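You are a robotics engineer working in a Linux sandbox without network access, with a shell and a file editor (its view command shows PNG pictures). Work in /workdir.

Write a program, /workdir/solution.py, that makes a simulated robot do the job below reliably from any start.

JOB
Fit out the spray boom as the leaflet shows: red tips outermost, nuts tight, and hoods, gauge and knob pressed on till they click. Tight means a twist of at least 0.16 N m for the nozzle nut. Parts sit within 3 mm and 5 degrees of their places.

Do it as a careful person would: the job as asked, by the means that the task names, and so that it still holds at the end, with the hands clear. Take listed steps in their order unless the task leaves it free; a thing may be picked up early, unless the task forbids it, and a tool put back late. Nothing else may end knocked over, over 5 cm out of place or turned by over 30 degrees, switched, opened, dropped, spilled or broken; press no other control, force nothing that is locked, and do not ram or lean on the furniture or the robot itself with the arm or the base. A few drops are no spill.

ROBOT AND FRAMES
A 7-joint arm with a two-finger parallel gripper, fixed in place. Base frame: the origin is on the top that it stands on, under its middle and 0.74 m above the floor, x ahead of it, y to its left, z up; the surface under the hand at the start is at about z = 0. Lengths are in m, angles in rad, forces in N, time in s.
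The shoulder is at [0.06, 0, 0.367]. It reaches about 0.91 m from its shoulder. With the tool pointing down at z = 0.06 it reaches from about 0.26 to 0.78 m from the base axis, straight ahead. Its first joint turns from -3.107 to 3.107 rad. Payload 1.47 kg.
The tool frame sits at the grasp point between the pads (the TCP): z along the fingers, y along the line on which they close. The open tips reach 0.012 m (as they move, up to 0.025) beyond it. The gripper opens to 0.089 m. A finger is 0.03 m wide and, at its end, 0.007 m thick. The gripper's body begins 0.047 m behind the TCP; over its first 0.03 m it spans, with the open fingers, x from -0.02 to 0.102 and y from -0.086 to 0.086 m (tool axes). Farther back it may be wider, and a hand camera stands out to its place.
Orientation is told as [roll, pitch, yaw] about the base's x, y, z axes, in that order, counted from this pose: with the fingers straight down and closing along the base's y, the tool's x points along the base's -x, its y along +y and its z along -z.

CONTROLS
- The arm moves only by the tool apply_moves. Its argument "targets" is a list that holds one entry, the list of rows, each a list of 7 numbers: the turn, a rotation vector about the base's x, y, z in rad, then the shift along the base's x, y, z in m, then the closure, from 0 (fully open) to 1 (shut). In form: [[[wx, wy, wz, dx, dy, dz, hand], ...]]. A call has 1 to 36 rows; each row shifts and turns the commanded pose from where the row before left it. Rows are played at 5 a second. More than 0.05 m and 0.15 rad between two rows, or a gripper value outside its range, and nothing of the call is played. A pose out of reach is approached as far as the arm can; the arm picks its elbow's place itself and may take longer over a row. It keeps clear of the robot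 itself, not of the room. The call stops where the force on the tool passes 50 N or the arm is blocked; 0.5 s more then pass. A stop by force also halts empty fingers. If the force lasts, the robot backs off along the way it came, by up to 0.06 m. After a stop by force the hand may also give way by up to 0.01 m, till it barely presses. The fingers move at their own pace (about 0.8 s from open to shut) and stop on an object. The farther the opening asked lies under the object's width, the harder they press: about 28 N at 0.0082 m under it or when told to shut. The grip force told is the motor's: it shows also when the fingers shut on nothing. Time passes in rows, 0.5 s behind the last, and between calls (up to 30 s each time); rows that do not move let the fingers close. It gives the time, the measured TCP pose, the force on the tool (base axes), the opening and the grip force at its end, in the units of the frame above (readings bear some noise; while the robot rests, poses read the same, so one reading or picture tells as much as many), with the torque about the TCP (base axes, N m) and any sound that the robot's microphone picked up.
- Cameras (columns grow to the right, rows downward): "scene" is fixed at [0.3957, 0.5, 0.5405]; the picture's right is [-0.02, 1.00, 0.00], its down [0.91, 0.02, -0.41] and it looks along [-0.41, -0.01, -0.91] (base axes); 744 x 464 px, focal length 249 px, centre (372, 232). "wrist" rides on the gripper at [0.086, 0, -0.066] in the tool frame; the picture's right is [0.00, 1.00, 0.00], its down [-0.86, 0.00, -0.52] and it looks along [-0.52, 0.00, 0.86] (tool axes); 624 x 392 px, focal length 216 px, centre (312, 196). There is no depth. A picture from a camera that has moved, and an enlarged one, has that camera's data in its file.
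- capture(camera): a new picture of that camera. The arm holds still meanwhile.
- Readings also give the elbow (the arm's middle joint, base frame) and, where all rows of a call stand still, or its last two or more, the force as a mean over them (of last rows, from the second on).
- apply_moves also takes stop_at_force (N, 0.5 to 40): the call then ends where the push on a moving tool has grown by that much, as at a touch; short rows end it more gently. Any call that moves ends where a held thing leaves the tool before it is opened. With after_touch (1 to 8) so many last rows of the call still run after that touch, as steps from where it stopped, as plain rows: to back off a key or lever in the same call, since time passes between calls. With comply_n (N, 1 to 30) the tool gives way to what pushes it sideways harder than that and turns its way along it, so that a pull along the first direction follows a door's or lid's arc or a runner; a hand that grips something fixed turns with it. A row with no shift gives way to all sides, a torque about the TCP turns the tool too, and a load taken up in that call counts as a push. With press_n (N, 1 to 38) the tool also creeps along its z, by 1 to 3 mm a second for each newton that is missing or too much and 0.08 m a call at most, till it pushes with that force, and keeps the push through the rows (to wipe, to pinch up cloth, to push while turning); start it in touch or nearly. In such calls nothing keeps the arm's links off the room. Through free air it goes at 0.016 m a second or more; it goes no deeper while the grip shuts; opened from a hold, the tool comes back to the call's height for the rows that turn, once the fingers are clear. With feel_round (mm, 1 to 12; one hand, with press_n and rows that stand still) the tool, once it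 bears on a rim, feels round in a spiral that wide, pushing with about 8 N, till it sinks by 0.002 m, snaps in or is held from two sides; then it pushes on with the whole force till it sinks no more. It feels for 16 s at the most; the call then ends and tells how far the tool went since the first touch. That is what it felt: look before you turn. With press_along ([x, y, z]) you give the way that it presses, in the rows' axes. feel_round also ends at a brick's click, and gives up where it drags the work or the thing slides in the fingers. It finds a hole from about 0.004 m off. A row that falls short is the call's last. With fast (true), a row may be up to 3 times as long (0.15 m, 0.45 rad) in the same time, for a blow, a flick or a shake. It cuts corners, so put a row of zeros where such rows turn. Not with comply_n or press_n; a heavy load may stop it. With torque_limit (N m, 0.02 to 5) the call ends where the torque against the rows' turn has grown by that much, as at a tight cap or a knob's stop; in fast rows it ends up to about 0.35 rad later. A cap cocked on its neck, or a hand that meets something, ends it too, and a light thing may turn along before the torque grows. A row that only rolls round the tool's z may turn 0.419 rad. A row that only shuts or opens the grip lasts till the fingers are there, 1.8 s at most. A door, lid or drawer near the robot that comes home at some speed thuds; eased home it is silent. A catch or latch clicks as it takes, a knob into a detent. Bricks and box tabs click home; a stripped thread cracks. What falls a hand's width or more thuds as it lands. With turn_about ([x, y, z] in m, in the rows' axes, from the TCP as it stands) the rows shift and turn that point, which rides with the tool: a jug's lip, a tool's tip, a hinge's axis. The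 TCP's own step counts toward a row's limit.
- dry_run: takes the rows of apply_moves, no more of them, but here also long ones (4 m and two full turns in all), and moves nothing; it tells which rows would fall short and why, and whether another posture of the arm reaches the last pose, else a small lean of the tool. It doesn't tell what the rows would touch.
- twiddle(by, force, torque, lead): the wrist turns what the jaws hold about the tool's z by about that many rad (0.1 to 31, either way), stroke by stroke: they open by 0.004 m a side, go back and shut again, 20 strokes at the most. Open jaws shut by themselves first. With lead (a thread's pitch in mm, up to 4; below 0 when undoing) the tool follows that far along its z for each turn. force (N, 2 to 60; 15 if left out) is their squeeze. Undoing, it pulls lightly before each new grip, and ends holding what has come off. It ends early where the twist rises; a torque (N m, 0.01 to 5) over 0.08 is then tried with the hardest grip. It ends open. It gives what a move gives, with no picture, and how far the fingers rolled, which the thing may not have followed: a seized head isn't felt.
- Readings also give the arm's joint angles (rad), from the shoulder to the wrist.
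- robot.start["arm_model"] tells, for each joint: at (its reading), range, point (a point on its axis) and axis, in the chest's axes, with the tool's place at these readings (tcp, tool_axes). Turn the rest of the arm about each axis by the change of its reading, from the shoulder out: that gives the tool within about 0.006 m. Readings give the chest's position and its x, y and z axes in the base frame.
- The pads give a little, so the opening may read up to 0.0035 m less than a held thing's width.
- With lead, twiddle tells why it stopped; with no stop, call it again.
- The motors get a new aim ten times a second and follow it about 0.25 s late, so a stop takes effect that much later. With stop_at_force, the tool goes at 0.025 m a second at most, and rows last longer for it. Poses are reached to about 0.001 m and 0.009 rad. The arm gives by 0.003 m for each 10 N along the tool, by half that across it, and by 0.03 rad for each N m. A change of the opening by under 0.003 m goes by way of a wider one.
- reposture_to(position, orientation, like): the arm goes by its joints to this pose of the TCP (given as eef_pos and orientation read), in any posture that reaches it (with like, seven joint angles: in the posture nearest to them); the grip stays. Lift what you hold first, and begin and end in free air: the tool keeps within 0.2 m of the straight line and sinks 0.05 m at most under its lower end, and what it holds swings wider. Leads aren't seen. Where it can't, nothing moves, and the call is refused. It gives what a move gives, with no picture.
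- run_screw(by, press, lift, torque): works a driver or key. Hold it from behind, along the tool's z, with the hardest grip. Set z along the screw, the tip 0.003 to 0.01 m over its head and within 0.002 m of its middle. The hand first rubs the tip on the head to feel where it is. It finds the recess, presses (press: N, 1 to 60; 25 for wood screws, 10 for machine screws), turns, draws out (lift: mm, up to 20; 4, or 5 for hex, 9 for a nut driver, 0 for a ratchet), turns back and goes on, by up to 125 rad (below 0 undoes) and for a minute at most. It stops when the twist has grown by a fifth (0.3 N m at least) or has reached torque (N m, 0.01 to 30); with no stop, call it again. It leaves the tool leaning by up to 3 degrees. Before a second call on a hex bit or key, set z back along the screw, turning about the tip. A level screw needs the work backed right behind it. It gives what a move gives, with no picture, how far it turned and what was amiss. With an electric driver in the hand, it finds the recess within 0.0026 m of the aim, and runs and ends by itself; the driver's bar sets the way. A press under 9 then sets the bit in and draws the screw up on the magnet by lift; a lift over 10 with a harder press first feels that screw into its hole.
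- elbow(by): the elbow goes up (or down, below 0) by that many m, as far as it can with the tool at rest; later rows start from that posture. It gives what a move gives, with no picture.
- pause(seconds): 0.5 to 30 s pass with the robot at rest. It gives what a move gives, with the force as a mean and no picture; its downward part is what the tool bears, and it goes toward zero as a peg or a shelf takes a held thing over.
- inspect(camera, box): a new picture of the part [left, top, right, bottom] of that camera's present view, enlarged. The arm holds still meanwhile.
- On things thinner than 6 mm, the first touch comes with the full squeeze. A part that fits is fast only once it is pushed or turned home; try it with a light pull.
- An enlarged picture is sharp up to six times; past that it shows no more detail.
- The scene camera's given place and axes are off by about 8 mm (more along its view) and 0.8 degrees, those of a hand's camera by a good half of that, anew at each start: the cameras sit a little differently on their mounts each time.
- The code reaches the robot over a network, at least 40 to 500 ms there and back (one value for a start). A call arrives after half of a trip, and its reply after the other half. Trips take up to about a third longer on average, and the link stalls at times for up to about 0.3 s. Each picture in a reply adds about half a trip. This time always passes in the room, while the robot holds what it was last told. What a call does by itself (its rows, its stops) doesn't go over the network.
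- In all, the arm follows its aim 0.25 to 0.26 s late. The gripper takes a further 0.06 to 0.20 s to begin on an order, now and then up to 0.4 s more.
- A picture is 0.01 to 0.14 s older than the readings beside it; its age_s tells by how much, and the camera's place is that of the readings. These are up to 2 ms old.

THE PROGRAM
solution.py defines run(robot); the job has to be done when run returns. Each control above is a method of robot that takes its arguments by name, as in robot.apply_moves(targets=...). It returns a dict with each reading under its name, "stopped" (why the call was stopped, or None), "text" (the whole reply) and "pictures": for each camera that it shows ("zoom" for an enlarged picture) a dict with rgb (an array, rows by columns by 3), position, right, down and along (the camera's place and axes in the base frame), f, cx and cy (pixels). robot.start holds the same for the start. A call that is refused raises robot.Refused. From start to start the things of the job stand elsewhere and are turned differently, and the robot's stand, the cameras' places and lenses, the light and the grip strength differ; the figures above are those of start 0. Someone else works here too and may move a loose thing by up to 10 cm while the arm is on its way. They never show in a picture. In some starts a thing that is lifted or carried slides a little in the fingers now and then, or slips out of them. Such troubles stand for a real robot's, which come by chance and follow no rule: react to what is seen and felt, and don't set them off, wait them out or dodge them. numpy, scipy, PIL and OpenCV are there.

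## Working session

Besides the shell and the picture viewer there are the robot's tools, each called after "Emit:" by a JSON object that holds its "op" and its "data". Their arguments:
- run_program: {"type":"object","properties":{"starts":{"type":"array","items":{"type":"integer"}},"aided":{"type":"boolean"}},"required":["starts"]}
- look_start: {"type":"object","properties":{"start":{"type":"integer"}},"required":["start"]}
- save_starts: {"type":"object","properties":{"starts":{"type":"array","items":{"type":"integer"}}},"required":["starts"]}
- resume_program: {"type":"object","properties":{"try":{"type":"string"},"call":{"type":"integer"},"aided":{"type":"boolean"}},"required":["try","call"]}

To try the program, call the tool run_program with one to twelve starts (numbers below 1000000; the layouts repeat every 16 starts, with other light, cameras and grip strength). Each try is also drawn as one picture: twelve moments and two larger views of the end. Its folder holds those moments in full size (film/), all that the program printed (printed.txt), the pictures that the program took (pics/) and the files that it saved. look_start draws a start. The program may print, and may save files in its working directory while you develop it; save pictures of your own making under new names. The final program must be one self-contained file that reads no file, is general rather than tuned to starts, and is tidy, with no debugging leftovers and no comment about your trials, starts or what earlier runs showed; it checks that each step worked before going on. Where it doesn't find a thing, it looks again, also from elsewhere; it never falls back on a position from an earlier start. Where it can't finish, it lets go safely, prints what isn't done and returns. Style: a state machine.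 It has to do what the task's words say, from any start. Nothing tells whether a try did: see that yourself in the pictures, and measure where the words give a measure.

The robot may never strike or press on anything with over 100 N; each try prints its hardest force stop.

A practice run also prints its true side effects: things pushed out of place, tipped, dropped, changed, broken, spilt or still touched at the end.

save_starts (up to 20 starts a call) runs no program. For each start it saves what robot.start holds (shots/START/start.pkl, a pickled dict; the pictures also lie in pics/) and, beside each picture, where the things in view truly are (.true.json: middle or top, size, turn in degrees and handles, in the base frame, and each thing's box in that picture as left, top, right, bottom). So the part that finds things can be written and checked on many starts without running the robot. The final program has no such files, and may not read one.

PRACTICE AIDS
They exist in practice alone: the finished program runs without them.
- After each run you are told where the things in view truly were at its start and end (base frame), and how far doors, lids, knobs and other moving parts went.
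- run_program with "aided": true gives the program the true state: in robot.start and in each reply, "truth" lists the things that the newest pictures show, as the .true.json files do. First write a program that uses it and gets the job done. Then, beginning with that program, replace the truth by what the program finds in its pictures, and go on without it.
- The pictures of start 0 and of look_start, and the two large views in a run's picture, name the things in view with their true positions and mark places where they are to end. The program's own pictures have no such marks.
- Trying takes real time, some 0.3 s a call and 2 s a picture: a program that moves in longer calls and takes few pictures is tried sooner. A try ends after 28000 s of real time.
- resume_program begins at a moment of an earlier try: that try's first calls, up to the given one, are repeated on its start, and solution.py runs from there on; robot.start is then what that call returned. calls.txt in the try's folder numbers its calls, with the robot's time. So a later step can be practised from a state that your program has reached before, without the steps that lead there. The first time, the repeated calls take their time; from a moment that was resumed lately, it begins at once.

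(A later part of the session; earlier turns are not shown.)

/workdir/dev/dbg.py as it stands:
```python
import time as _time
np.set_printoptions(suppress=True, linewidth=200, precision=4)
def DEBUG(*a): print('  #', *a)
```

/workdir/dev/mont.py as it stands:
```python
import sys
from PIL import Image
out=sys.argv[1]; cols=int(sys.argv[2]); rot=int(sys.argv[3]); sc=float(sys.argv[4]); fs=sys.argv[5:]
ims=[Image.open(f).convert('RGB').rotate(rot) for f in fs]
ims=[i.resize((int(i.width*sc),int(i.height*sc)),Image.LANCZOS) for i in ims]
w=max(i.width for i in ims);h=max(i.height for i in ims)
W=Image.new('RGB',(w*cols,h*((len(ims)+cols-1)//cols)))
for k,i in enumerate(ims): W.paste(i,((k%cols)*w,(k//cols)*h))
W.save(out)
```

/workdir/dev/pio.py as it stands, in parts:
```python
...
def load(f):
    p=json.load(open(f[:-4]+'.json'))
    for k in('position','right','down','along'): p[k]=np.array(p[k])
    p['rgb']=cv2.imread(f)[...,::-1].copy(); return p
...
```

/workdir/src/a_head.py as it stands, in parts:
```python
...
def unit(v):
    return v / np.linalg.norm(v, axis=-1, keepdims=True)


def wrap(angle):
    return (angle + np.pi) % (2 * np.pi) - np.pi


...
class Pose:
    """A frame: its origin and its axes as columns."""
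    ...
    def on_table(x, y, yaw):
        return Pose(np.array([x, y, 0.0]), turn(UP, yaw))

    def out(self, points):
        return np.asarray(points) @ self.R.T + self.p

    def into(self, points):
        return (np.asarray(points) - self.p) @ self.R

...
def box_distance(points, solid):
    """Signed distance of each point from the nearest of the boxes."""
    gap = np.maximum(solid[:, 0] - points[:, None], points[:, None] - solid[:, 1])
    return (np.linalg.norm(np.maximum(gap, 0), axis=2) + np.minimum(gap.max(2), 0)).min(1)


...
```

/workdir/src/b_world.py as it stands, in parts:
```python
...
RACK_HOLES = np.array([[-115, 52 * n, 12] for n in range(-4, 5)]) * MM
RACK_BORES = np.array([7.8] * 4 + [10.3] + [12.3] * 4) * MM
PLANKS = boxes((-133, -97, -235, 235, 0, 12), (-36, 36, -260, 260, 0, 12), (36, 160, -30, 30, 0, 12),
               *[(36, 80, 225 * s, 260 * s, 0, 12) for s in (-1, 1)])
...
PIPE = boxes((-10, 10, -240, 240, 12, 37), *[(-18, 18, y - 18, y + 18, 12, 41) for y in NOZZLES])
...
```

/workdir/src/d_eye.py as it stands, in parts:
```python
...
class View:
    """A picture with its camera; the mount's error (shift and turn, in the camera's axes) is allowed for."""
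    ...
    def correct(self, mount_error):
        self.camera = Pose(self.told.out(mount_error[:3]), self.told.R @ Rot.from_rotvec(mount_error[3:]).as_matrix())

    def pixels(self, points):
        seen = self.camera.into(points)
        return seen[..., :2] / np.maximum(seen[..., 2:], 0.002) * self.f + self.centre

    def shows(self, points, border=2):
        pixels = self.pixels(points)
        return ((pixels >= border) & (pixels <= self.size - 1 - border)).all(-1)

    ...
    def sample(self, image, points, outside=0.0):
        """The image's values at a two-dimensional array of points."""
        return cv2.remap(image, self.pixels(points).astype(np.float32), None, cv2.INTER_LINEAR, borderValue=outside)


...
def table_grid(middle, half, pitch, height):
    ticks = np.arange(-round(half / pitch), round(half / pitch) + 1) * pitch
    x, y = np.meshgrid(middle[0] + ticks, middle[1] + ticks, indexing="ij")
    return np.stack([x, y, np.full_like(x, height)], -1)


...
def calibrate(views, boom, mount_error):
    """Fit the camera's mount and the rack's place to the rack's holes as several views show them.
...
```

View /workdir/v/a.png

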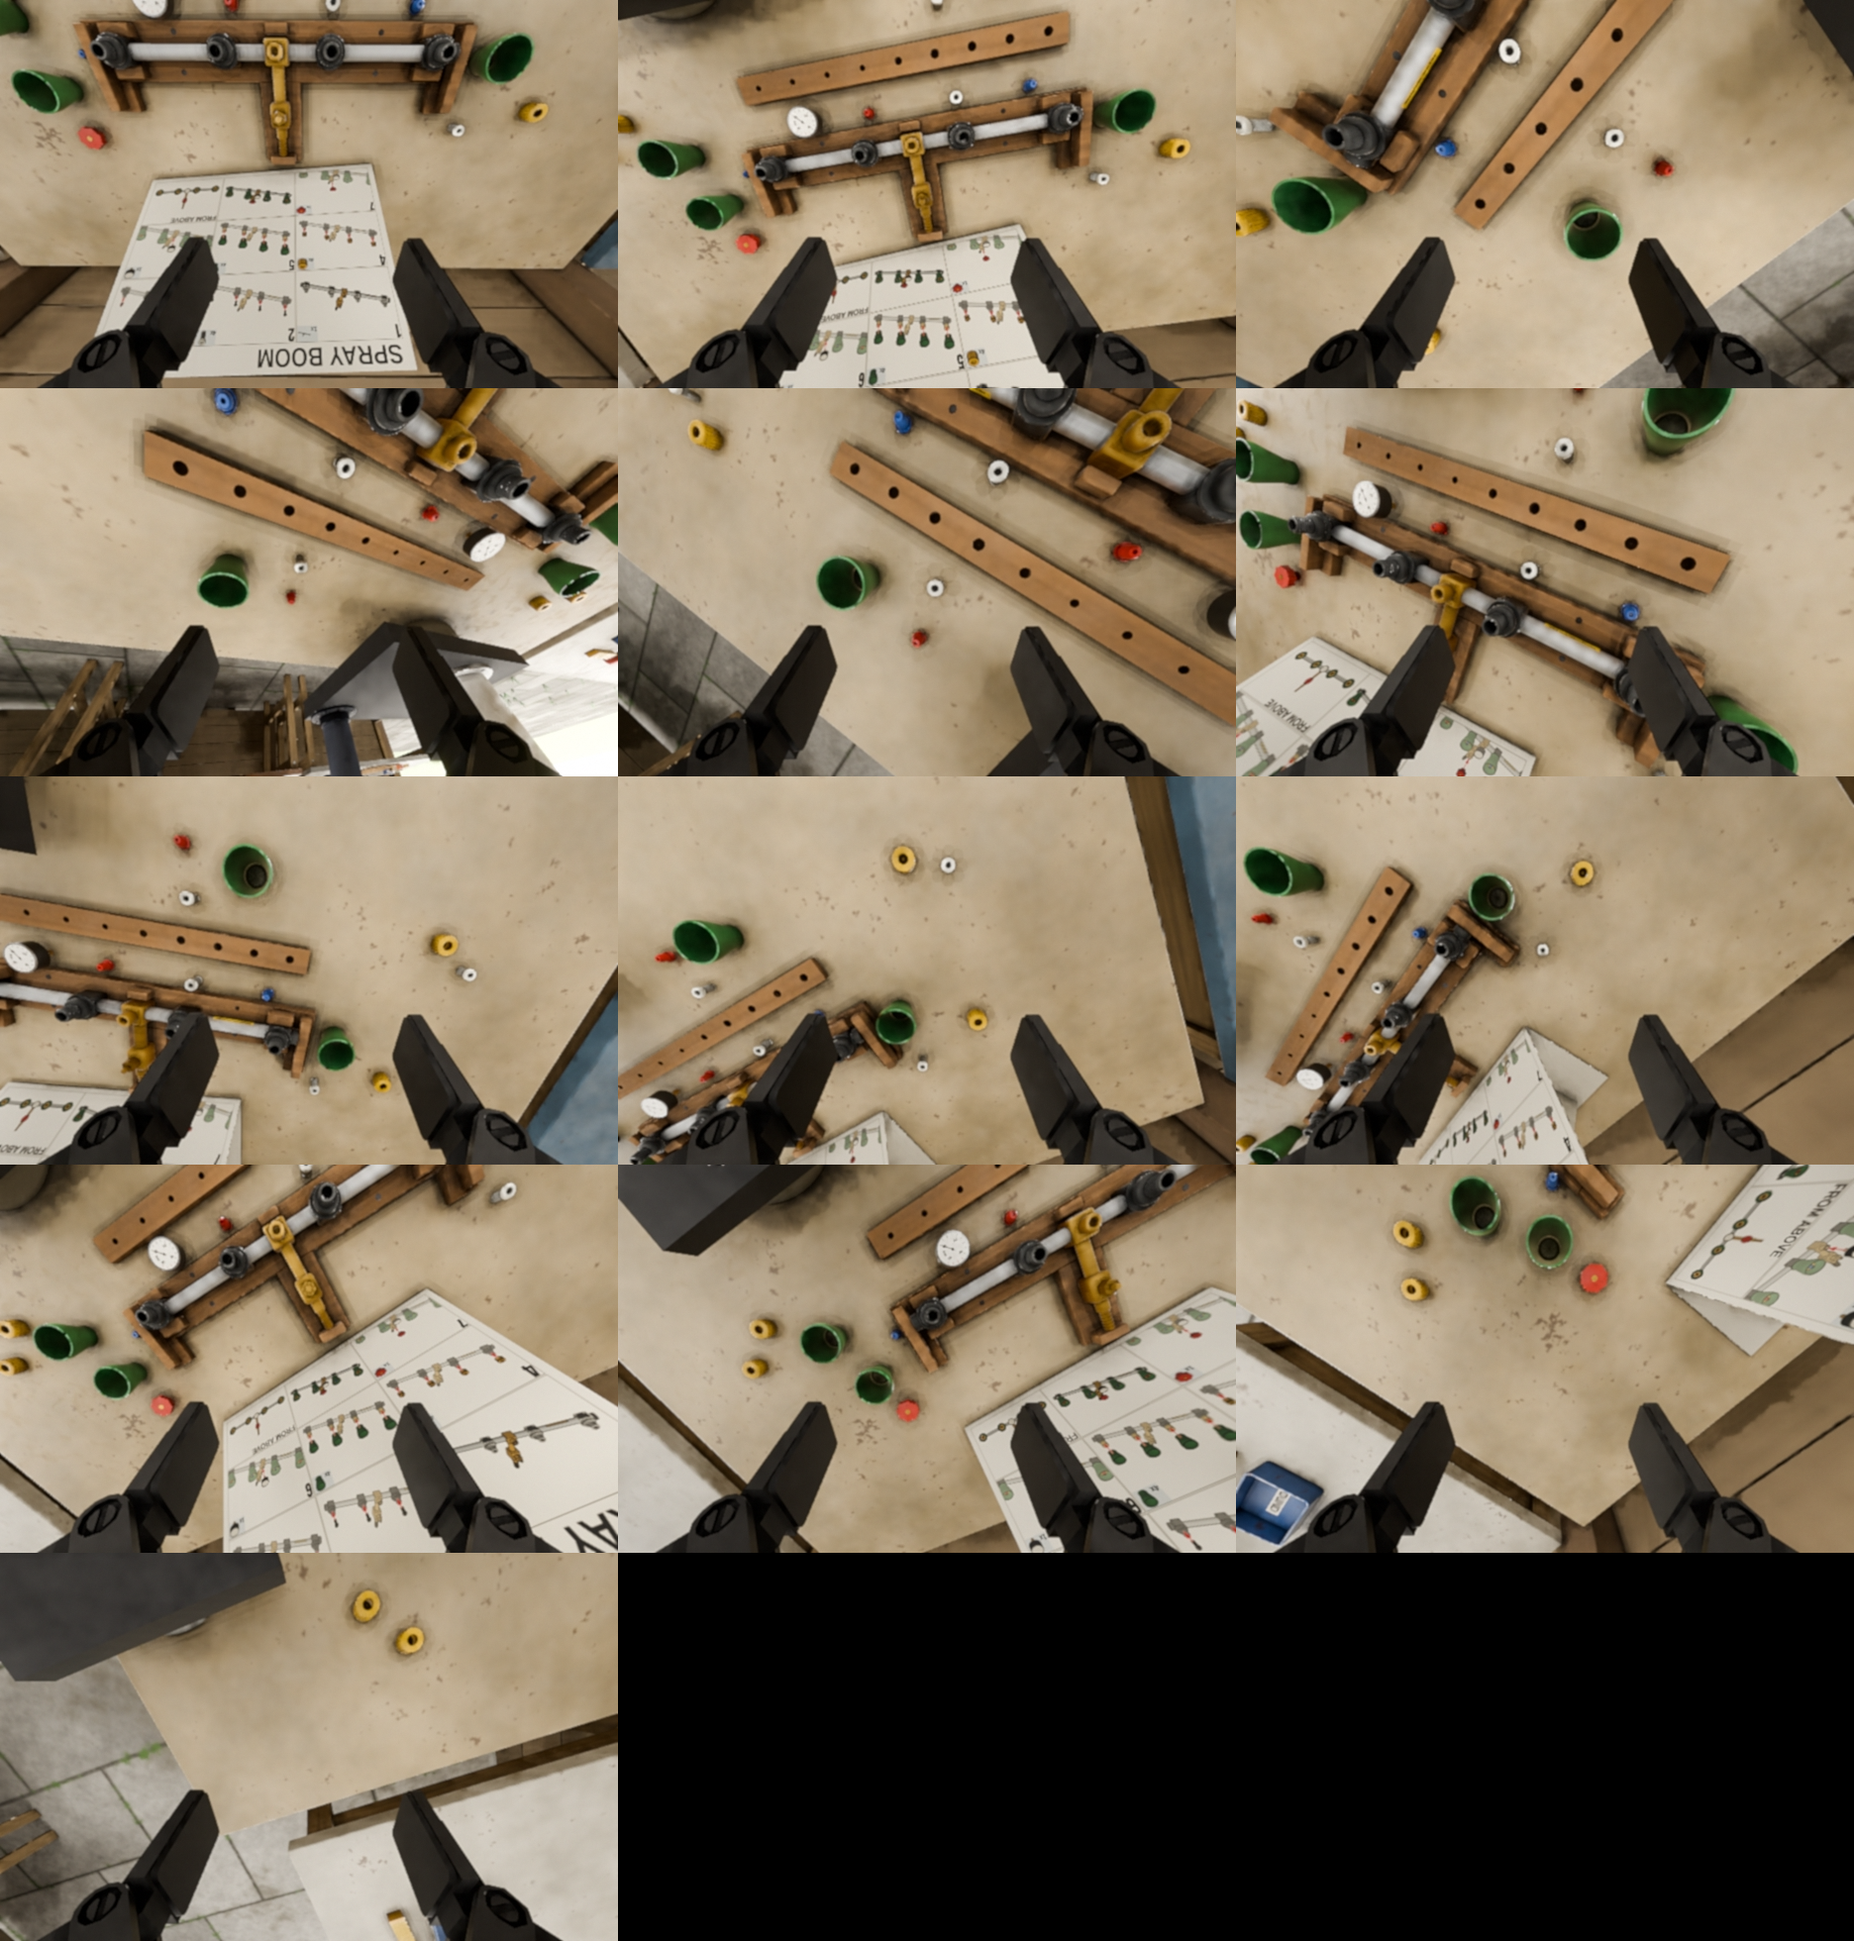

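```bash
cd /workdir && python dev/mont.py v/b.png 4 0 0.65 runs/011_start*/pics/000_scene.png && for s in 19 23 31; do tail -5 runs/011_start$s/printed.txt; ls runs/011_start$s/pics; done; cat runs/011_start16/pics/003_wrist.json; cat runs/011_start21/calls.txt | cut -c1-200 | head -50
```

```text
  File "solution.py", line 679, in run
    bench.boom=find_cradle(views[0],bench.boom.p,0.07,yaw+np.radians(np.arange(-5,5.1,1)),0.003)
                           ~~~~~^^^
IndexError: list index out of range
000_scene.json
000_scene.png
000_wrist.json
000_wrist.png
           ~~~~^^^^^^^^^^
  File "solution.py", line 674, in look
    ok=pilot.point_camera(bench.boom.out(e),bench.boom.out(t),roll)
                          ^^^^^^^^^^^^^^
AttributeError: 'NoneType' object has no attribute 'out'
000_scene.json
000_scene.png
000_wrist.json
000_wrist.png
003_wrist.json
003_wrist.png
    views=look([-.04,.04,.36],[-.04,.04,0])
  File "solution.py", line 674, in look
    ok=pilot.point_camera(bench.boom.out(e),bench.boom.out(t),roll)
                          ^^^^^^^^^^^^^^
AttributeError: 'NoneType' object has no attribute 'out'
000_scene.json
000_scene.png
000_wrist.json
000_wrist.png
{"position": [0.3084, 0.304, 0.3601], "right": [0.1757, 0.9845, 0.0], "down": [0.9409, -0.1679, 0.2943], "along": [0.2896, -0.0516, -0.9557], "f": 215.5, "cx": 312.0, "cy": 196.0, "age_s": 0.041}1 3.3 s reposture_to
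2 4.0 s apply_moves
3 4.1 s capture
4 9.1 s reposture_to
5 9.9 s apply_moves
6 10.0 s capture
7 12.7 s reposture_to
8 13.5 s apply_moves
9 13.5 s capture
10 18.0 s reposture_to
11 18.8 s apply_moves
12 18.9 s capture
13 20.9 s reposture_to
14 21.7 s apply_moves
15 21.8 s capture
16 23.8 s reposture_to
17 25.3 s apply_moves
18 25.4 s capture
19 26.9 s reposture_to
20 27.7 s apply_moves
21 27.8 s capture
22 29.0 s reposture_to
23 29.8 s apply_moves
24 29.8 s capture
25 31.9 s reposture_to
26 32.7 s apply_moves
27 32.7 s capture
28 35.8 s reposture_to
29 36.6 s apply_moves
30 36.6 s capture
31 38.2 s reposture_to
32 39.0 s apply_moves
33 39.1 s capture
34 40.9 s reposture_to
35 41.7 s apply_moves
36 41.8 s capture
```

View /workdir/v/b.png

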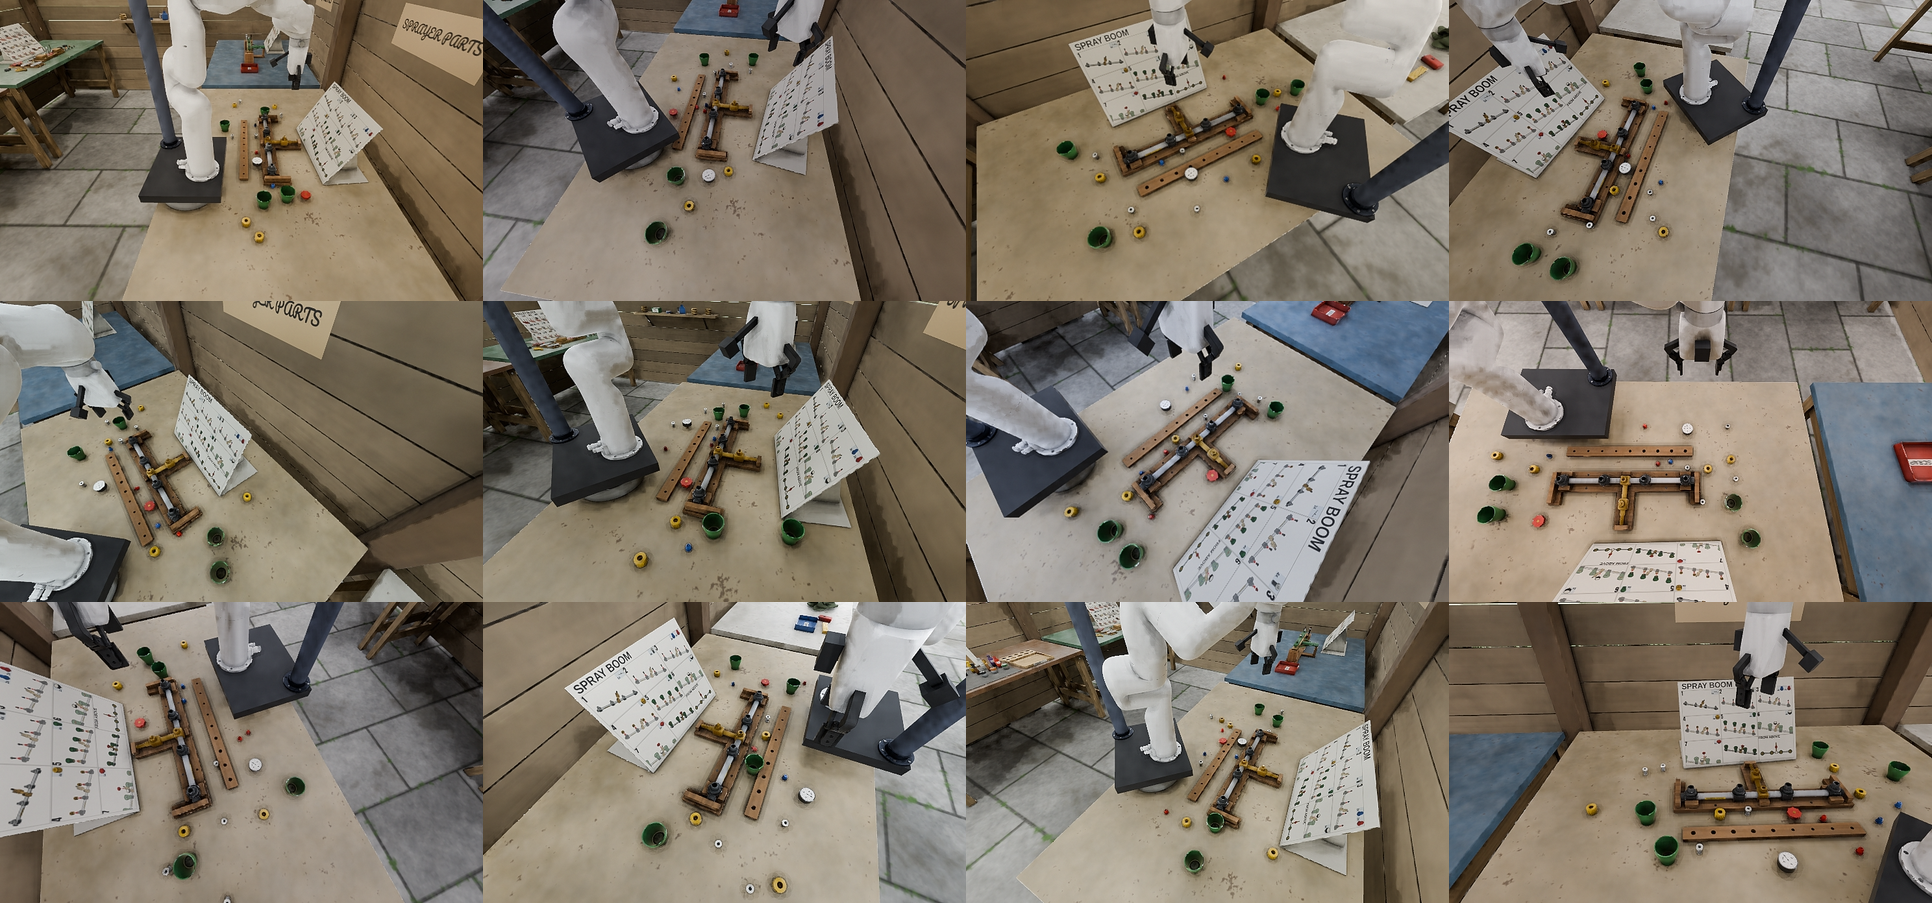

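```bash
cd /workdir && cat > dev/lib.py <<'EOF'
import sys,glob,json,pickle,os,time
sys.path.insert(0,'/workdir/dev')
from pio import load,save
_src=sorted(glob.glob('/workdir/src/*.py'))
for _f in [_src[0],'/workdir/dev/dbg.py']+_src[1:]:
    exec(compile(open(_f).read(),_f,'exec'),globals())
def start(n): return pickle.load(open(f'/workdir/shots/{n}/start.pkl','rb'))
def yaw_of(f): return np.arctan2(f.R[1,0],f.R[0,0])
EOF
cat > dev/t2.py <<'EOF'
from lib import *
def scores(view, middle, half, yaws, pitch):
    rgb = cv2.GaussianBlur(view.rgb.astype(np.float32),(0,0),0.8)
    wood = np.clip((rgb[..., 0] - rgb[..., 1]) / (rgb[...,:2].sum(2) + 10), 0, 0.3)
    grid = table_grid(middle, half + 0.3, pitch, 0.015)
    plan = view.sample(wood, grid, outside=float(np.median(wood)))
    patch = table_grid((0, 0), 0.31, pitch, 0.0119)
    res=[]
    for yaw in yaws:
        points = Pose.on_table(0, 0, yaw).into(patch.reshape(-1, 3))
        plank, pipe = box_distance(points, PLANKS), box_distance(points, PIPE)
        on, off = (plank < 0.001) & (pipe > 0.004), ((plank > 0.004) & (plank < 0.03)) | (pipe < 0.001)
        kernel = (on / on.sum() - off / off.sum()).reshape(patch.shape[:2]).astype(np.float32)
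        match = cv2.filter2D(plan, -1, kernel)
        res.append((match.max(),*grid.reshape(-1, 3)[match.argmax(), :2], yaw))
    return np.array(res)
fs=[(n,glob.glob(f'shots/{n}/pics/*scene.png')[0]) for n in range(16)]+[(int(f.split('start')[1][:2]),f) for f in sorted(glob.glob('runs/011*/pics/000_scene.png'))]
for n,f in sorted(fs,key=lambda a:a[0]%16):
    r=scores(View(load(f)),(0.1,0),0.6,np.radians(np.arange(0,360,5)),0.008)
    b=r[r[:,0].argmax()]; o=r[abs(wrap(r[:,3]-b[3]))>.4]
    print(n,b[:3].round(3),np.degrees(b[3]).round(),'other',o[:,0].max().round(3), 'hand in boom', Pose.on_table(*b[1:]).into(start(n%16)['eef_pos']).round(2))
EOF
python dev/t2.py; head -20 runs/011_start19/printed.txt
```

```text
0 [0.086 0.324 0.28 ] 0.0 other 0.032 hand in boom [-0.29  0.18  0.3 ]
16 [0.085 0.348 0.264] 0.0 other 0.035 hand in boom [-0.32  0.19  0.3 ]
1 [ 0.084  0.372 -0.04 ] 315.0 other 0.039 hand in boom [-0.01  0.14  0.26]
17 [ 0.089  0.364 -0.032] 315.0 other 0.039 hand in boom [-0.    0.14  0.26]
2 [0.077 0.444 0.032] 315.0 other 0.042 hand in boom [-0.35  0.09  0.36]
18 [0.063 0.42  0.04 ] 315.0 other 0.046 hand in boom [-0.32  0.1   0.36]
3 [0.085 0.444 0.04 ] 315.0 other 0.035 hand in boom [-0.16  0.15  0.37]
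19 [0.078 0.452 0.024] 315.0 other 0.05 hand in boom [-0.18  0.16  0.37]
4 [ 0.068  0.284 -0.28 ] 270.0 other 0.036 hand in boom [-0.12  0.15  0.31]
5 [ 0.083  0.396 -0.088] 315.0 other 0.037 hand in boom [-0.01  0.11  0.3 ]
21 [ 0.082  0.396 -0.088] 315.0 other 0.036 hand in boom [-0.01  0.11  0.3 ]
6 [ 0.076  0.364 -0.096] 315.0 other 0.032 hand in boom [-0.04  0.17  0.33]
22 [ 0.074  0.34  -0.096] 315.0 other 0.037 hand in boom [-0.02  0.19  0.33]
7 [ 0.068  0.388 -0.264] 270.0 other 0.036 hand in boom [ 0.06 -0.01  0.35]
23 [ 0.07  0.38 -0.28] 270.0 other 0.03 hand in boom [ 0.04 -0.    0.35]
8 [0.089 0.268 0.28 ] 0.0 other 0.032 hand in boom [-0.03  0.16  0.35]
24 [0.095 0.276 0.28 ] 0.0 other 0.041 hand in boom [-0.04  0.16  0.35]
9 [0.065 0.388 0.04 ] 315.0 other 0.038 hand in boom [-0.26  0.12  0.27]
10 [0.096 0.324 0.192] 0.0 other 0.043 hand in boom [0.13 0.1  0.29]
26 [0.094 0.332 0.184] 0.0 other 0.043 hand in boom [0.12 0.1  0.29]
11 [0.09  0.332 0.256] 0.0 other 0.045 hand in boom [-0.5   0.18  0.3 ]
27 [0.084 0.34  0.232] 0.0 other 0.038 hand in boom [-0.51  0.2   0.3 ]
12 [ 0.072  0.356 -0.104] 315.0 other 0.047 hand in boom [ 0.05 -0.23  0.28]
13 [0.09  0.332 0.224] 0.0 other 0.035 hand in boom [-0.19  0.11  0.33]
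14 [ 0.092  0.372 -0.112] 315.0 other 0.041 hand in boom [ 0.1  -0.05  0.32]
30 [ 0.08   0.372 -0.128] 315.0 other 0.032 hand in boom [ 0.09 -0.04  0.32]
15 [ 0.069  0.444 -0.04 ] 315.0 other 0.036 hand in boom [-0.21  0.06  0.35]
31 [ 0.047  0.428 -0.024] 315.0 other 0.039 hand in boom [-0.19  0.06  0.35]
  # point_camera no clear way for the arm
  # point_camera no clear way for the arm
  # point_camera no clear way for the arm
cannot [-0.04, 0.04, 0.36]
Traceback (most recent call last):
  File "solution.py", line 679, in run
    bench.boom=find_cradle(views[0],bench.boom.p,0.07,yaw+np.radians(np.arange(-5,5.1,1)),0.003)
                           ~~~~~^^^
IndexError: list index out of range
```

Emit:
{"op": "save_starts", "data": {"starts": [19,23,31,32,33,34,35,36,37,38,39,40,41,42,43,44,45,46,47,48]}}

```text
shots/19: start.pkl, pics/000_scene.true.json, pics/000_wrist.true.json
shots/23: start.pkl, pics/000_scene.true.json, pics/000_wrist.true.json
shots/31: start.pkl, pics/000_scene.true.json, pics/000_wrist.true.json
shots/32: start.pkl, pics/000_scene.true.json, pics/000_wrist.true.json
shots/33: start.pkl, pics/000_scene.true.json, pics/000_wrist.true.json
shots/34: start.pkl, pics/000_scene.true.json, pics/000_wrist.true.json
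shots/35: start.pkl, pics/000_scene.true.json, pics/000_wrist.true.json
shots/36: start.pkl, pics/000_scene.true.json, pics/000_wrist.true.json
shots/37: start.pkl, pics/000_scene.true.json, pics/000_wrist.true.json
shots/38: start.pkl, pics/000_scene.true.json, pics/000_wrist.true.json
shots/39: start.pkl, pics/000_scene.true.json, pics/000_wrist.true.json
shots/40: start.pkl, pics/000_scene.true.json, pics/000_wrist.true.json
shots/41: start.pkl, pics/000_scene.true.json, pics/000_wrist.true.json
shots/42: start.pkl, pics/000_scene.true.json, pics/000_wrist.true.json
shots/43: start.pkl, pics/000_scene.true.json, pics/000_wrist.true.json
shots/44: start.pkl, pics/000_scene.true.json, pics/000_wrist.true.json
shots/45: start.pkl, pics/000_scene.true.json, pics/000_wrist.true.json
shots/46: start.pkl, pics/000_scene.true.json, pics/000_wrist.true.json
shots/47: start.pkl, pics/000_scene.true.json, pics/000_wrist.true.json
shots/48: start.pkl, pics/000_scene.true.json, pics/000_wrist.true.json
```

```bash
cd /workdir && cat > dev/t2.py <<'EOF'
from lib import *
def scores(view, middle, half, yaws, pitch,k):
    logs = np.log(cv2.GaussianBlur(view.rgb.astype(np.float32),(0,0),0.8)+12)
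    wood = np.clip(logs[...,0]-logs[...,1],0,.6)+k*np.clip(logs[...,1]-logs[...,2],0,.6)
    grid = table_grid(middle, half + 0.3, pitch, 0.015)
    plan = view.sample(wood, grid, outside=float(np.median(wood)))
    patch = table_grid((0, 0), 0.31, pitch, 0.0119)
    res=[]
    for yaw in yaws:
        points = Pose.on_table(0, 0, yaw).into(patch.reshape(-1, 3))
        plank, pipe = box_distance(points, PLANKS), box_distance(points, PIPE)
        on, off = (plank < 0.001) & (pipe > 0.012), ((plank > 0.004) & (plank < 0.04))
        f=lambda im,m: cv2.filter2D(im,-1,(m/m.sum()).reshape(patch.shape[:2]).astype(np.float32))
        a,b=f(plan,on),f(plan,off)
        sp=np.sqrt(np.maximum(f(plan**2,off)-b*b+f(plan**2,on)-a*a,0)+.1**2)
        match = (a-b)/sp
        res.append((match.max(),*grid.reshape(-1, 3)[match.argmax(), :2], yaw))
    return np.array(res)
fs=[(int(n),glob.glob(f'shots/{n}/pics/*scene.png')[0]) for n in os.listdir('shots')]
for n,f in sorted(fs,key=lambda a:(a[0]%16,a[0])):
    s=start(n);print(n,end=' ')
    for k in (0,.6):
        r=scores(View(load(f)),(0.1,0),0.6,np.radians(np.arange(0,360,7.5)),0.008,k)
        b=r[r[:,0].argmax()]; o=r[abs(wrap(r[:,3]-b[3]))>.4]
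        print(b[:3].round(2),np.degrees(b[3]).round(),o[:,0].max().round(2),end='|')
    print(Pose.on_table(*b[1:]).into(s['eef_pos']).round(2),np.round(s['orientation'],1),np.round(s['joint angles'],1))
EOF
python dev/t2.py
```

```text
0 [1.51 0.32 0.28] 0.0 0.52|[2.05 0.32 0.28] 0.0 0.68|[-0.29  0.18  0.3 ] [0. 0. 0.] [ 1.5 -0.   0.1  2.1  0.   1.  -1.5]
32 [1.46 0.34 0.28] 0.0 0.5|[1.93 0.34 0.28] 0.0 0.62|[-0.32  0.08  0.27] [0. 0. 0.] [ 1.6 -0.3  0.1  2.5  0.   0.9 -1.5]
48 [1.51 0.32 0.3 ] 0.0 0.51|[1.91 0.32 0.3 ] 0.0 0.57|[ 0.14 -0.1   0.37] [-0. -0. -0.] [ 0.4 -0.1  0.1  2.   0.   1.2 -2.7]
1 [ 1.17  0.37 -0.04] 315.0 0.51|[ 1.47  0.37 -0.04] 315.0 0.55|[-0.01  0.14  0.26] [0. 0. 0.] [ 1.5 -0.5 -1.3  2.4 -0.6  1.  -2.5]
33 [ 1.36  0.37 -0.04] 315.0 0.59|[ 1.76  0.37 -0.04] 315.0 0.64|[0.01 0.07 0.35] [0. 0. 0.] [ 1.4 -0.9 -1.   2.3 -0.7  1.5 -2.5]
2 [1.19 0.44 0.03] 315.0 0.53|[1.56 0.44 0.03] 315.0 0.59|[-0.35  0.09  0.36] [0. 0. 0.] [ 0.9 -0.3  0.1  2.2  0.   1.2 -2.1]
34 [1.19 0.44 0.04] 315.0 0.54|[1.54 0.44 0.04] 315.0 0.6|[-0.02 -0.04  0.36] [0. 0. 0.] [ 1.2 -0.9 -0.9  2.4 -0.6  1.4 -2.5]
3 [1.11 0.44 0.04] 315.0 0.52|[1.37 0.44 0.04] 315.0 0.6|[-0.16  0.15  0.37] [0. 0. 0.] [ 0.5 -0.1  0.1  2.   0.   1.2 -2.5]
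19 [1.1  0.44 0.02] 315.0 0.6|[1.32 0.44 0.02] 315.0 0.65|[ 0.16 -0.06  0.26] [ 0. -0.  0.] [ 1.1  0.8 -1.6  2.1  0.9  1.3  2.2]
35 [1.01 0.43 0.03] 315.0 0.53|[1.21 0.43 0.03] 315.0 0.6|[0.05 0.   0.27] [0. 0. 0.] [ 1.4 -0.6 -1.3  2.3 -0.7  1.1 -2.6]
4 [ 1.05  0.28 -0.28] 270.0 0.48|[ 1.36  0.28 -0.28] 270.0 0.59|[-0.12  0.15  0.31] [0. 0. 0.] [-0.9 -0.2  0.4  2.3  0.1  1.   2.6]
36 [ 1.15  0.29 -0.29] 270.0 0.44|[ 1.57  0.29 -0.29] 270.0 0.54|[-0.38  0.16  0.3 ] [0. 0. 0.] [ 1.6 -0.6 -1.2  2.3 -0.6  1.2 -2.4]
5 [ 1.11  0.4  -0.09] 315.0 0.46|[ 1.44  0.4  -0.09] 315.0 0.49|[-0.01  0.11  0.3 ] [0. 0. 0.] [ 1.2 -0.5 -1.1  2.3 -0.5  1.1 -2.8]
37 [ 1.04  0.39 -0.07] 315.0 0.4|[ 1.42  0.39 -0.07] 315.0 0.46|[-0.03  0.1   0.32] [0. 0. 0.] [ 1.3 -0.7 -1.1  2.3 -0.6  1.3 -2.6]
6 [ 1.    0.36 -0.1 ] 315.0 0.41|[ 1.32  0.36 -0.1 ] 315.0 0.48|[-0.04  0.17  0.33] [0. 0. 0.] [ 1.5 -0.7 -1.2  2.2 -0.7  1.3 -2.5]
38 [ 0.67  0.37 -0.1 ] 315.0 0.54|[ 0.74  0.37 -0.1 ] 315.0 0.63|[ 0.04 -0.12  0.32] [0. 0. 0.] [-0.8 -0.4  0.1  2.5  0.   1.1  2.4]
7 [ 0.99  0.39 -0.26] 270.0 0.51|[ 1.26  0.39 -0.26] 270.0 0.62|[ 0.06 -0.01  0.35] [0. 0. 0.] [-0.8 -0.1  0.   2.1  0.   1.2  2.3]
23 [ 1.08  0.38 -0.28] 270.0 0.49|[ 1.35  0.38 -0.28] 270.0 0.54|[-0.04  0.04  0.29] [0. 0. 0.] [-0.7 -0.1  0.1  2.2  0.   1.   2.5]
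39 [ 0.99  0.36 -0.27] 270.0 0.51|[ 1.2   0.37 -0.27] 270.0 0.59|[-0.03  0.1   0.29] [0. 0. 0.] [-0.9  0.1  0.4  2.1 -0.   1.   2.6]
8 [1.38 0.27 0.28] 0.0 0.48|[1.7  0.27 0.28] 0.0 0.53|[-0.03  0.16  0.35] [0. 0. 0.] [ 1.1  0.   0.1  2.  -0.   1.2 -2. ]
40 [1.47 0.28 0.27] 0.0 0.46|[1.89 0.28 0.27] 0.0 0.5|[-0.06  0.12  0.33] [ 0.  0. -0.] [ 1.1 -0.1  0.1  2.2  0.   1.1 -2. ]
9 [0.97 0.39 0.04] 315.0 0.52|[1.2  0.39 0.04] 315.0 0.6|[-0.26  0.12  0.27] [0. 0. 0.] [ 0.8 -0.2  0.1  2.5  0.   0.9 -2.2]
41 [1.1  0.4  0.05] 315.0 0.5|[1.39 0.4  0.05] 315.0 0.57|[-0.28  0.19  0.32] [0. 0. 0.] [ 0.8  0.   0.1  2.   0.   1.1 -2.2]
10 [1.54 0.32 0.19] 0.0 0.6|[1.92 0.32 0.19] 0.0 0.68|[0.13 0.1  0.29] [0. 0. 0.] [ 0.4  0.1  0.2  2.  -0.   1.  -2.5]
42 [1.49 0.33 0.18] 0.0 0.59|[1.77 0.33 0.18] 0.0 0.66|[-0.39  0.27  0.27] [0. 0. 0.] [ 1.7  0.1  0.1  2.1 -0.   1.  -1.3]
11 [1.31 0.33 0.26] 0.0 0.55|[1.49 0.33 0.26] 0.0 0.59|[-0.5   0.18  0.3 ] [0. 0. 0.] [ 1.3  0.1  0.8  2.  -0.1  1.1 -1. ]
43 [1.55 0.33 0.23] 0.0 0.5|[1.99 0.33 0.23] 0.0 0.54|[0.07 0.11 0.32] [0. 0. 0.] [ 0.7  0.   0.1  2.  -0.   1.1 -2.4]
12 [ 1.01  0.36 -0.1 ] 315.0 0.57|[ 1.25  0.36 -0.1 ] 315.0 0.64|[ 0.05 -0.23  0.28] [0. 0. 0.] [-1.1 -0.4  0.1  2.6  0.   1.   2.1]
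44 [ 1.09  0.36 -0.09] 315.0 0.42|[ 1.43  0.36 -0.09] 315.0 0.45|[-0.18  0.32  0.28] [0. 0. 0.] [ 0.2  0.1  0.4  2.1 -0.   1.  -2.5]
13 [1.27 0.33 0.22] 0.0 0.43|[1.87 0.33 0.22] 0.0 0.54|[-0.19  0.11  0.33] [ 0.  0. -0.] [ 1.2 -0.4  0.1  2.4  0.1  1.1 -1.9]
45 [1.04 0.33 0.23] 0.0 0.44|[1.24 0.33 0.24] 0.0 0.58|[-0.21  0.15  0.32] [0. 0. 0.] [ 1.3 -0.3  0.1  2.3  0.   1.1 -1.7]
14 [ 1.23  0.37 -0.11] 315.0 0.38|[ 1.64  0.37 -0.11] 315.0 0.44|[ 0.1  -0.05  0.32] [0. 0. 0.] [-0.7 -0.2  0.1  2.3  0.   1.1  2.6]
46 [ 1.18  0.36 -0.12] 315.0 0.41|[ 1.6   0.36 -0.12] 315.0 0.55|[-0.13  0.16  0.36] [0. 0. 0.] [ 1.2 -0.7 -0.7  2.4 -0.4  1.3 -2.5]
15 [ 1.02  0.44 -0.04] 315.0 0.51|[ 1.35  0.44 -0.04] 315.0 0.58|[-0.21  0.06  0.35] [0. 0. 0.] [ 1.  -0.6 -0.4  2.5 -0.2  1.2 -2.4]
31 [ 0.73  0.42 -0.03] 315.0 0.53|[ 0.8   0.43 -0.02] 315.0 0.65|[-0.02  0.07  0.35] [ 0.  0. -0.] [ 1.5 -0.8 -1.1  2.2 -0.7  1.4 -2.4]
47 [ 1.02  0.43 -0.06] 315.0 0.5|[ 1.33  0.43 -0.06] 315.0 0.61|[ 0.05 -0.01  0.37] [0. 0. 0.] [-1.7 -0.8  1.1  2.1  0.7  1.5  2.3]
```

```bash
cd /workdir && python dev/mont.py v/b.png 2 0 1 shots/38/pics/000_scene.png shots/31/pics/000_scene.png && cat > dev/t3.py <<'EOF'
from lib import *
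for d in sorted(glob.glob('runs/01[01]_*/cal.npy')):
    d=d[:-8]; c=np.load(d+'/cal.npy'); vs=[View(load(f),c[:6]) for f in sorted(glob.glob(d+'/pics/*wrist.png'))]
    print(d,[v.picture.get('age_s') for v in vs][1:], vs[0].f)
    calibrate(vs,Pose.on_table(*c[6:]),c[:6])
EOF
python dev/t3.py
```

```text
runs/010_start4 [0.036, 0.041, 0.031, 0.041, 0.041, 0.024, 0.026, 0.021, 0.017, 0.026, 0.038, 0.038] 215.5
  # calibrate [   -3.05    -3.59    -1.46    -7.33     0.25    -1.64   279.58  -280.44 -1570.53] [(3, 0.26), (4, 0.04), (3, 0.24), (6, 0.12), (7, 0.07), (4, 0.05), (3, 0.14)]
runs/010_start9 [0.034, 0.043, 0.019, 0.023, 0.015, 0.022, 0.04, 0.033, 0.022, 0.04, 0.039, 0.041] 215.5
  # calibrate [   1.01    1.55   -2.3     2.37  -10.52   10.46  395.92   70.45 -785.75] [(7, 0.16), (7, 0.07), (7, 0.14), (8, 0.21), (5, 0.24), (9, 0.1), (7, 0.06), (5, 0.05), (7, 0.05), (7, 0.05), (5, 0.05)]
runs/011_start16 [0.041, 0.029, 0.019, 0.021, 0.045, 0.042, 0.024, 0.041, 0.045, 0.039, 0.02, 0.022] 215.5
  # calibrate [  2.12   1.54   7.18   0.04  -4.14  -1.48 330.28 279.08  -5.08] [(3, 0.04), (3, 0.06), (7, 0.06), (4, 0.03)]
runs/011_start17 [0.04, 0.025, 0.051, 0.025, 0.031, 0.022, 0.029, 0.054, 0.023, 0.036, 0.038, 0.049] 215.5
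  # calibrate [  -0.09   -1.81   -0.4    -3.83    5.02    0.08  360.66  -34.41 -785.52] [(3, 0.16), (8, 0.04), (5, 0.09), (8, 0.09), (5, 0.28), (8, 0.06), (8, 0.13), (5, 0.03), (7, 0.02), (8, 0.06), (8, 0.05), (6, 0.05)]
runs/011_start18 [0.053, 0.042, 0.027, 0.027, 0.029, 0.052, 0.049, 0.043, 0.034, 0.054, 0.051, 0.04] 215.5
  # calibrate [   1.45   -6.98    6.32   -0.21   -2.44   -3.42  431.12   34.21 -785.6 ] [(5, 0.21), (7, 0.1), (5, 0.05), (8, 0.12), (8, 0.16), (7, 0.09), (7, 0.08), (5, 0.05), (7, 0.04), (3, 0.09), (9, 0.03)]
runs/011_start21 [0.088, 0.091, 0.119, 0.106, 0.12, 0.098, 0.112, 0.09, 0.107, 0.118, 0.095, 0.102] 215.5
  # calibrate [  -0.96    1.6     0.5     1.16   -4.52    2.69  395.95  -69.97 -785.97] [(4, 0.04), (8, 0.05), (5, 0.05), (8, 0.2), (8, 0.1), (8, 0.23), (8, 0.17), (5, 0.1), (7, 0.09), (9, 0.1), (9, 0.04), (6, 0.07), (4, 0.09)]
runs/011_start22 [0.029, 0.056, 0.026, 0.026, 0.025, 0.029, 0.024, 0.024, 0.047, 0.039, 0.031] 215.5
  # calibrate [  -5.61   -0.54    1.41  -12.87   -8.17    2.2   360.44 -105.3  -784.96] [(5, 0.04), (8, 0.11), (5, 0.07), (6, 0.07), (8, 0.04), (8, 0.14), (8, 0.09), (5, 0.03), (3, 0.09), (4, 0.13), (1, 0.06), (1, 0.03)]
runs/011_start24 [0.028, 0.022, 0.041, 0.051, 0.031, 0.03, 0.035, 0.041, 0.05, 0.039, 0.021, 0.037] 215.5
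  # calibrate [ -2.61   0.15  -1.32   1.75  -5.11  -0.32 279.75 280.21  -0.69] [(6, 0.1), (9, 0.05), (8, 0.2), (8, 0.09), (9, 0.03), (5, 0.09), (5, 0.09), (6, 0.22), (7, 0.05), (3, 0.05), (5, 0.06)]
runs/011_start26 [0.053, 0.052, 0.045, 0.048, 0.054, 0.047, 0.054, 0.033, 0.051, 0.031, 0.051] 215.5
  # calibrate [  1.66  -1.39  -1.24   4.64   0.05  -5.74 330.82 181.17   1.54] [(7, 0.1), (4, 0.17), (5, 0.09), (5, 0.2), (8, 0.05), (6, 0.1), (4, 0.14)]
runs/011_start27 [0.042, 0.024, 0.044, 0.044, 0.024, 0.038, 0.038, 0.055, 0.036, 0.054, 0.025, 0.05] 215.5
  # calibrate [  2.64   4.64  -6.53   7.42   4.41   3.62 330.22 230.58  -0.53] [(1, 0.17), (4, 0.07), (5, 0.14), (7, 0.16), (7, 0.06), (9, 0.13), (8, 0.1), (4, 0.19), (5, 0.03), (5, 0.11), (4, 0.02), (5, 0.03), (4, 0.08)]
runs/011_start30 [0.049, 0.038, 0.045, 0.041, 0.044, 0.036, 0.03, 0.05, 0.045, 0.028, 0.032] 215.5
  # calibrate [  -5.01   -1.5     6.37    0.35    3.76   -5.29  359.96 -105.23 -785.19] [(3, 0.19), (5, 0.13), (6, 0.08), (8, 0.05), (8, 0.08), (7, 0.04), (1, 0.14), (1, 0.13)]
```

View /workdir/v/b.png

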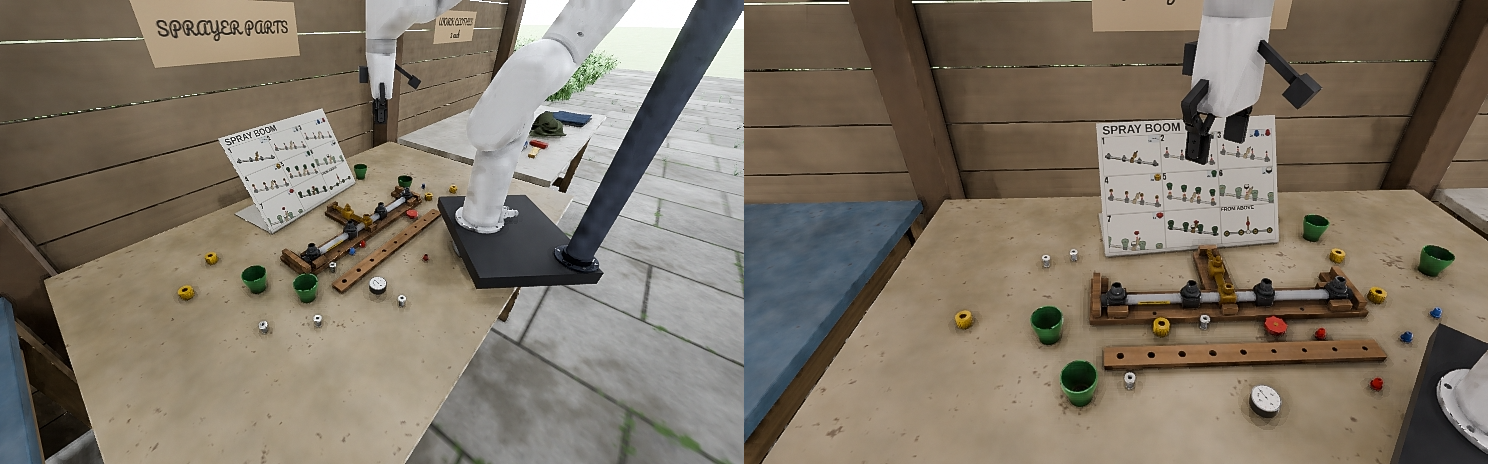

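```bash
cd /workdir && cat > dev/t3.py <<'EOF'
from lib import *
def find_hole(view, expected, bore, search, pitch=0.0003):
    grid = table_grid(expected, bore / 2 + search, pitch, expected[2])
    if not view.shows(grid[::len(grid) - 1, ::len(grid) - 1]).all():
        return None
    red = view.sample(view.rgb[..., 0].astype(np.float32), grid)
    around = np.percentile(red, 70)
    dark = np.clip((0.75 * around - red) / (0.45 * around + 1), 0, 1)
    count, labels, stats, _ = cv2.connectedComponentsWithStats((dark > 0).astype(np.uint8))
    for n in range(1, count):
        left, top, width, height = stats[n, :4]
        weight = dark * (labels == n)
        diameter = 2 * pitch * np.sqrt(weight.sum() / np.pi)
        whole = min(left, top) > 0 and max(left + width, top + height) < len(grid)
        if whole and abs(np.log(width / height)) < 0.25 and abs(diameter - bore) < 0.003:
            return np.tensordot(weight, grid, 2) / weight.sum(), diameter-bore
for d in ['runs/011_start16','runs/011_start21','runs/010_start9']:
    c=np.load(d+'/cal.npy'); vs=[View(load(f),c[:6]) for f in sorted(glob.glob(d+'/pics/*wrist.png'))]
    H=Pose.on_table(*c[6:]).out(RACK_HOLES); S=[]
    for v in vs:
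        f={n:find_hole(v,h,b,.005) for n,(h,b) in enumerate(zip(H,RACK_BORES)) if unit(v.camera.p-h)[2]>.6}
        f={n:h for n,h in f.items() if h is not None}
        if f: S.append((v,list(f),np.array([v.pixels(h[0]) for h in f.values()]),np.array([h[1] for h in f.values()])))
    def ms(x):
        Hh=Pose.on_table(*x[6:9]).out(RACK_HOLES+[0,0,x[11]]); o=[]
        for v,ns,px,_ in S:
            v.correct(x[:6]); q=(v.pixels(Hh[ns])-v.centre); q=q*(1+x[9]+x[10]*(q**2).sum(1,keepdims=True)/v.f**2); o.append(q+v.centre-px)
        return o
    for free in (0,1):
        r=least_squares(lambda x:np.r_[np.concatenate(ms(x)).ravel(),12*x[:6],x[9:]*(1 if free else 1e6)],np.r_[c,0,0,0],x_scale=1e-3)
        print(d,(r.x*1000).round(2),np.sqrt(np.mean(r.fun**2)))
        if not free:
          for m,s in zip(ms(r.x),S): print('   ',len(m),m.mean(0).round(2),m.std(0).round(2),(s[3].mean()*1000).round(2))
EOF
python dev/t3.py
```

```text
runs/011_start16 [  1.78   1.87   7.41   1.54  -1.15  -6.63 330.73 279.71  -0.09   0.     0.     0.  ] 0.11747128831336374
    9 [-0.01 -0.01] [0.06 0.05] -1.64
    5 [0.13 0.1 ] [0.03 0.05] -1.05
    7 [-0.08 -0.26] [0.06 0.04] -1.51
    8 [0.08 0.07] [0.1  0.07] -0.92
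    7 [0.09 0.08] [0.05 0.05] -1.11
    8 [-0.02  0.01] [0.13 0.05] -1.85
    4 [-0.17 -0.08] [0.05 0.05] -2.25
    5 [0.   0.03] [0.09 0.04] -2.0
    3 [0.04 0.05] [0.01 0.02] -1.52
    3 [-0.27 -0.02] [0.07 0.04] -1.28
runs/011_start16 [  1.68   2.01   7.08   1.35  -0.97  -6.66 330.77 279.75  -0.14  -1.46   0.49   0.71] 0.07850182858627211
runs/011_start21 [  -1.01    1.82    0.43    1.7    -4.45    2.82  395.92  -69.89 -785.66   -0.      0.      0.  ] 0.13962049983341498
    4 [ 0.05 -0.11] [0.04 0.03] 0.17
    8 [-0.06 -0.02] [0.07 0.06] -0.02
    5 [0.06 0.05] [0.13 0.08] 0.26
    7 [ 0.01 -0.28] [0.13 0.03] 0.23
    8 [-0.05  0.07] [0.11 0.14] 0.25
    8 [0.06 0.29] [0.08 0.07] 0.25
    8 [-0.11 -0.2 ] [0.09 0.04] 0.16
    4 [ 0.13 -0.14] [0.02 0.03] 0.05
    6 [ 0.08 -0.  ] [0.02 0.03] 0.04
    9 [-0.15  0.06] [0.03 0.05] 0.01
    9 [0.08 0.  ] [0.08 0.06] 0.0
    5 [0.11 0.12] [0.09 0.05] -0.15
    3 [-0.07  0.09] [0.06 0.07] -0.02
runs/011_start21 [  -1.02    1.96    0.68    1.64   -4.42    2.82  395.97  -69.89 -785.72   -3.01    0.05    0.74] 0.10350094126762865
runs/010_start9 [   1.07    1.56   -2.28    2.64  -10.57   10.31  396.01   70.48 -785.51    0.      0.      0.  ] 0.15065741290869006
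    9 [ 0.1  -0.17] [0.05 0.13] -0.84
    7 [-0.03  0.04] [0.06 0.06] -0.77
    7 [0.21 0.02] [0.18 0.09] -0.23
    7 [-0.08 -0.33] [0.04 0.07] -0.49
    5 [-0.31  0.08] [0.07 0.11] -0.37
    8 [-0.02  0.22] [0.06 0.07] -0.42
    7 [0.08 0.15] [0.05 0.03] -0.56
    4 [-0.   -0.09] [0.04 0.07] -0.84
    6 [ 0.05 -0.04] [0.03 0.07] -0.76
    9 [-0.06  0.03] [0.04 0.05] -1.06
    6 [-0.01  0.09] [0.07 0.08] -0.96
    2 [-0.01 -0.09] [0.   0.02] -1.46
runs/010_start9 [   1.17    1.64   -3.19    2.2   -10.93   10.29  396.06   70.45 -785.84    0.81    0.34    0.77] 0.10867192143855688
```

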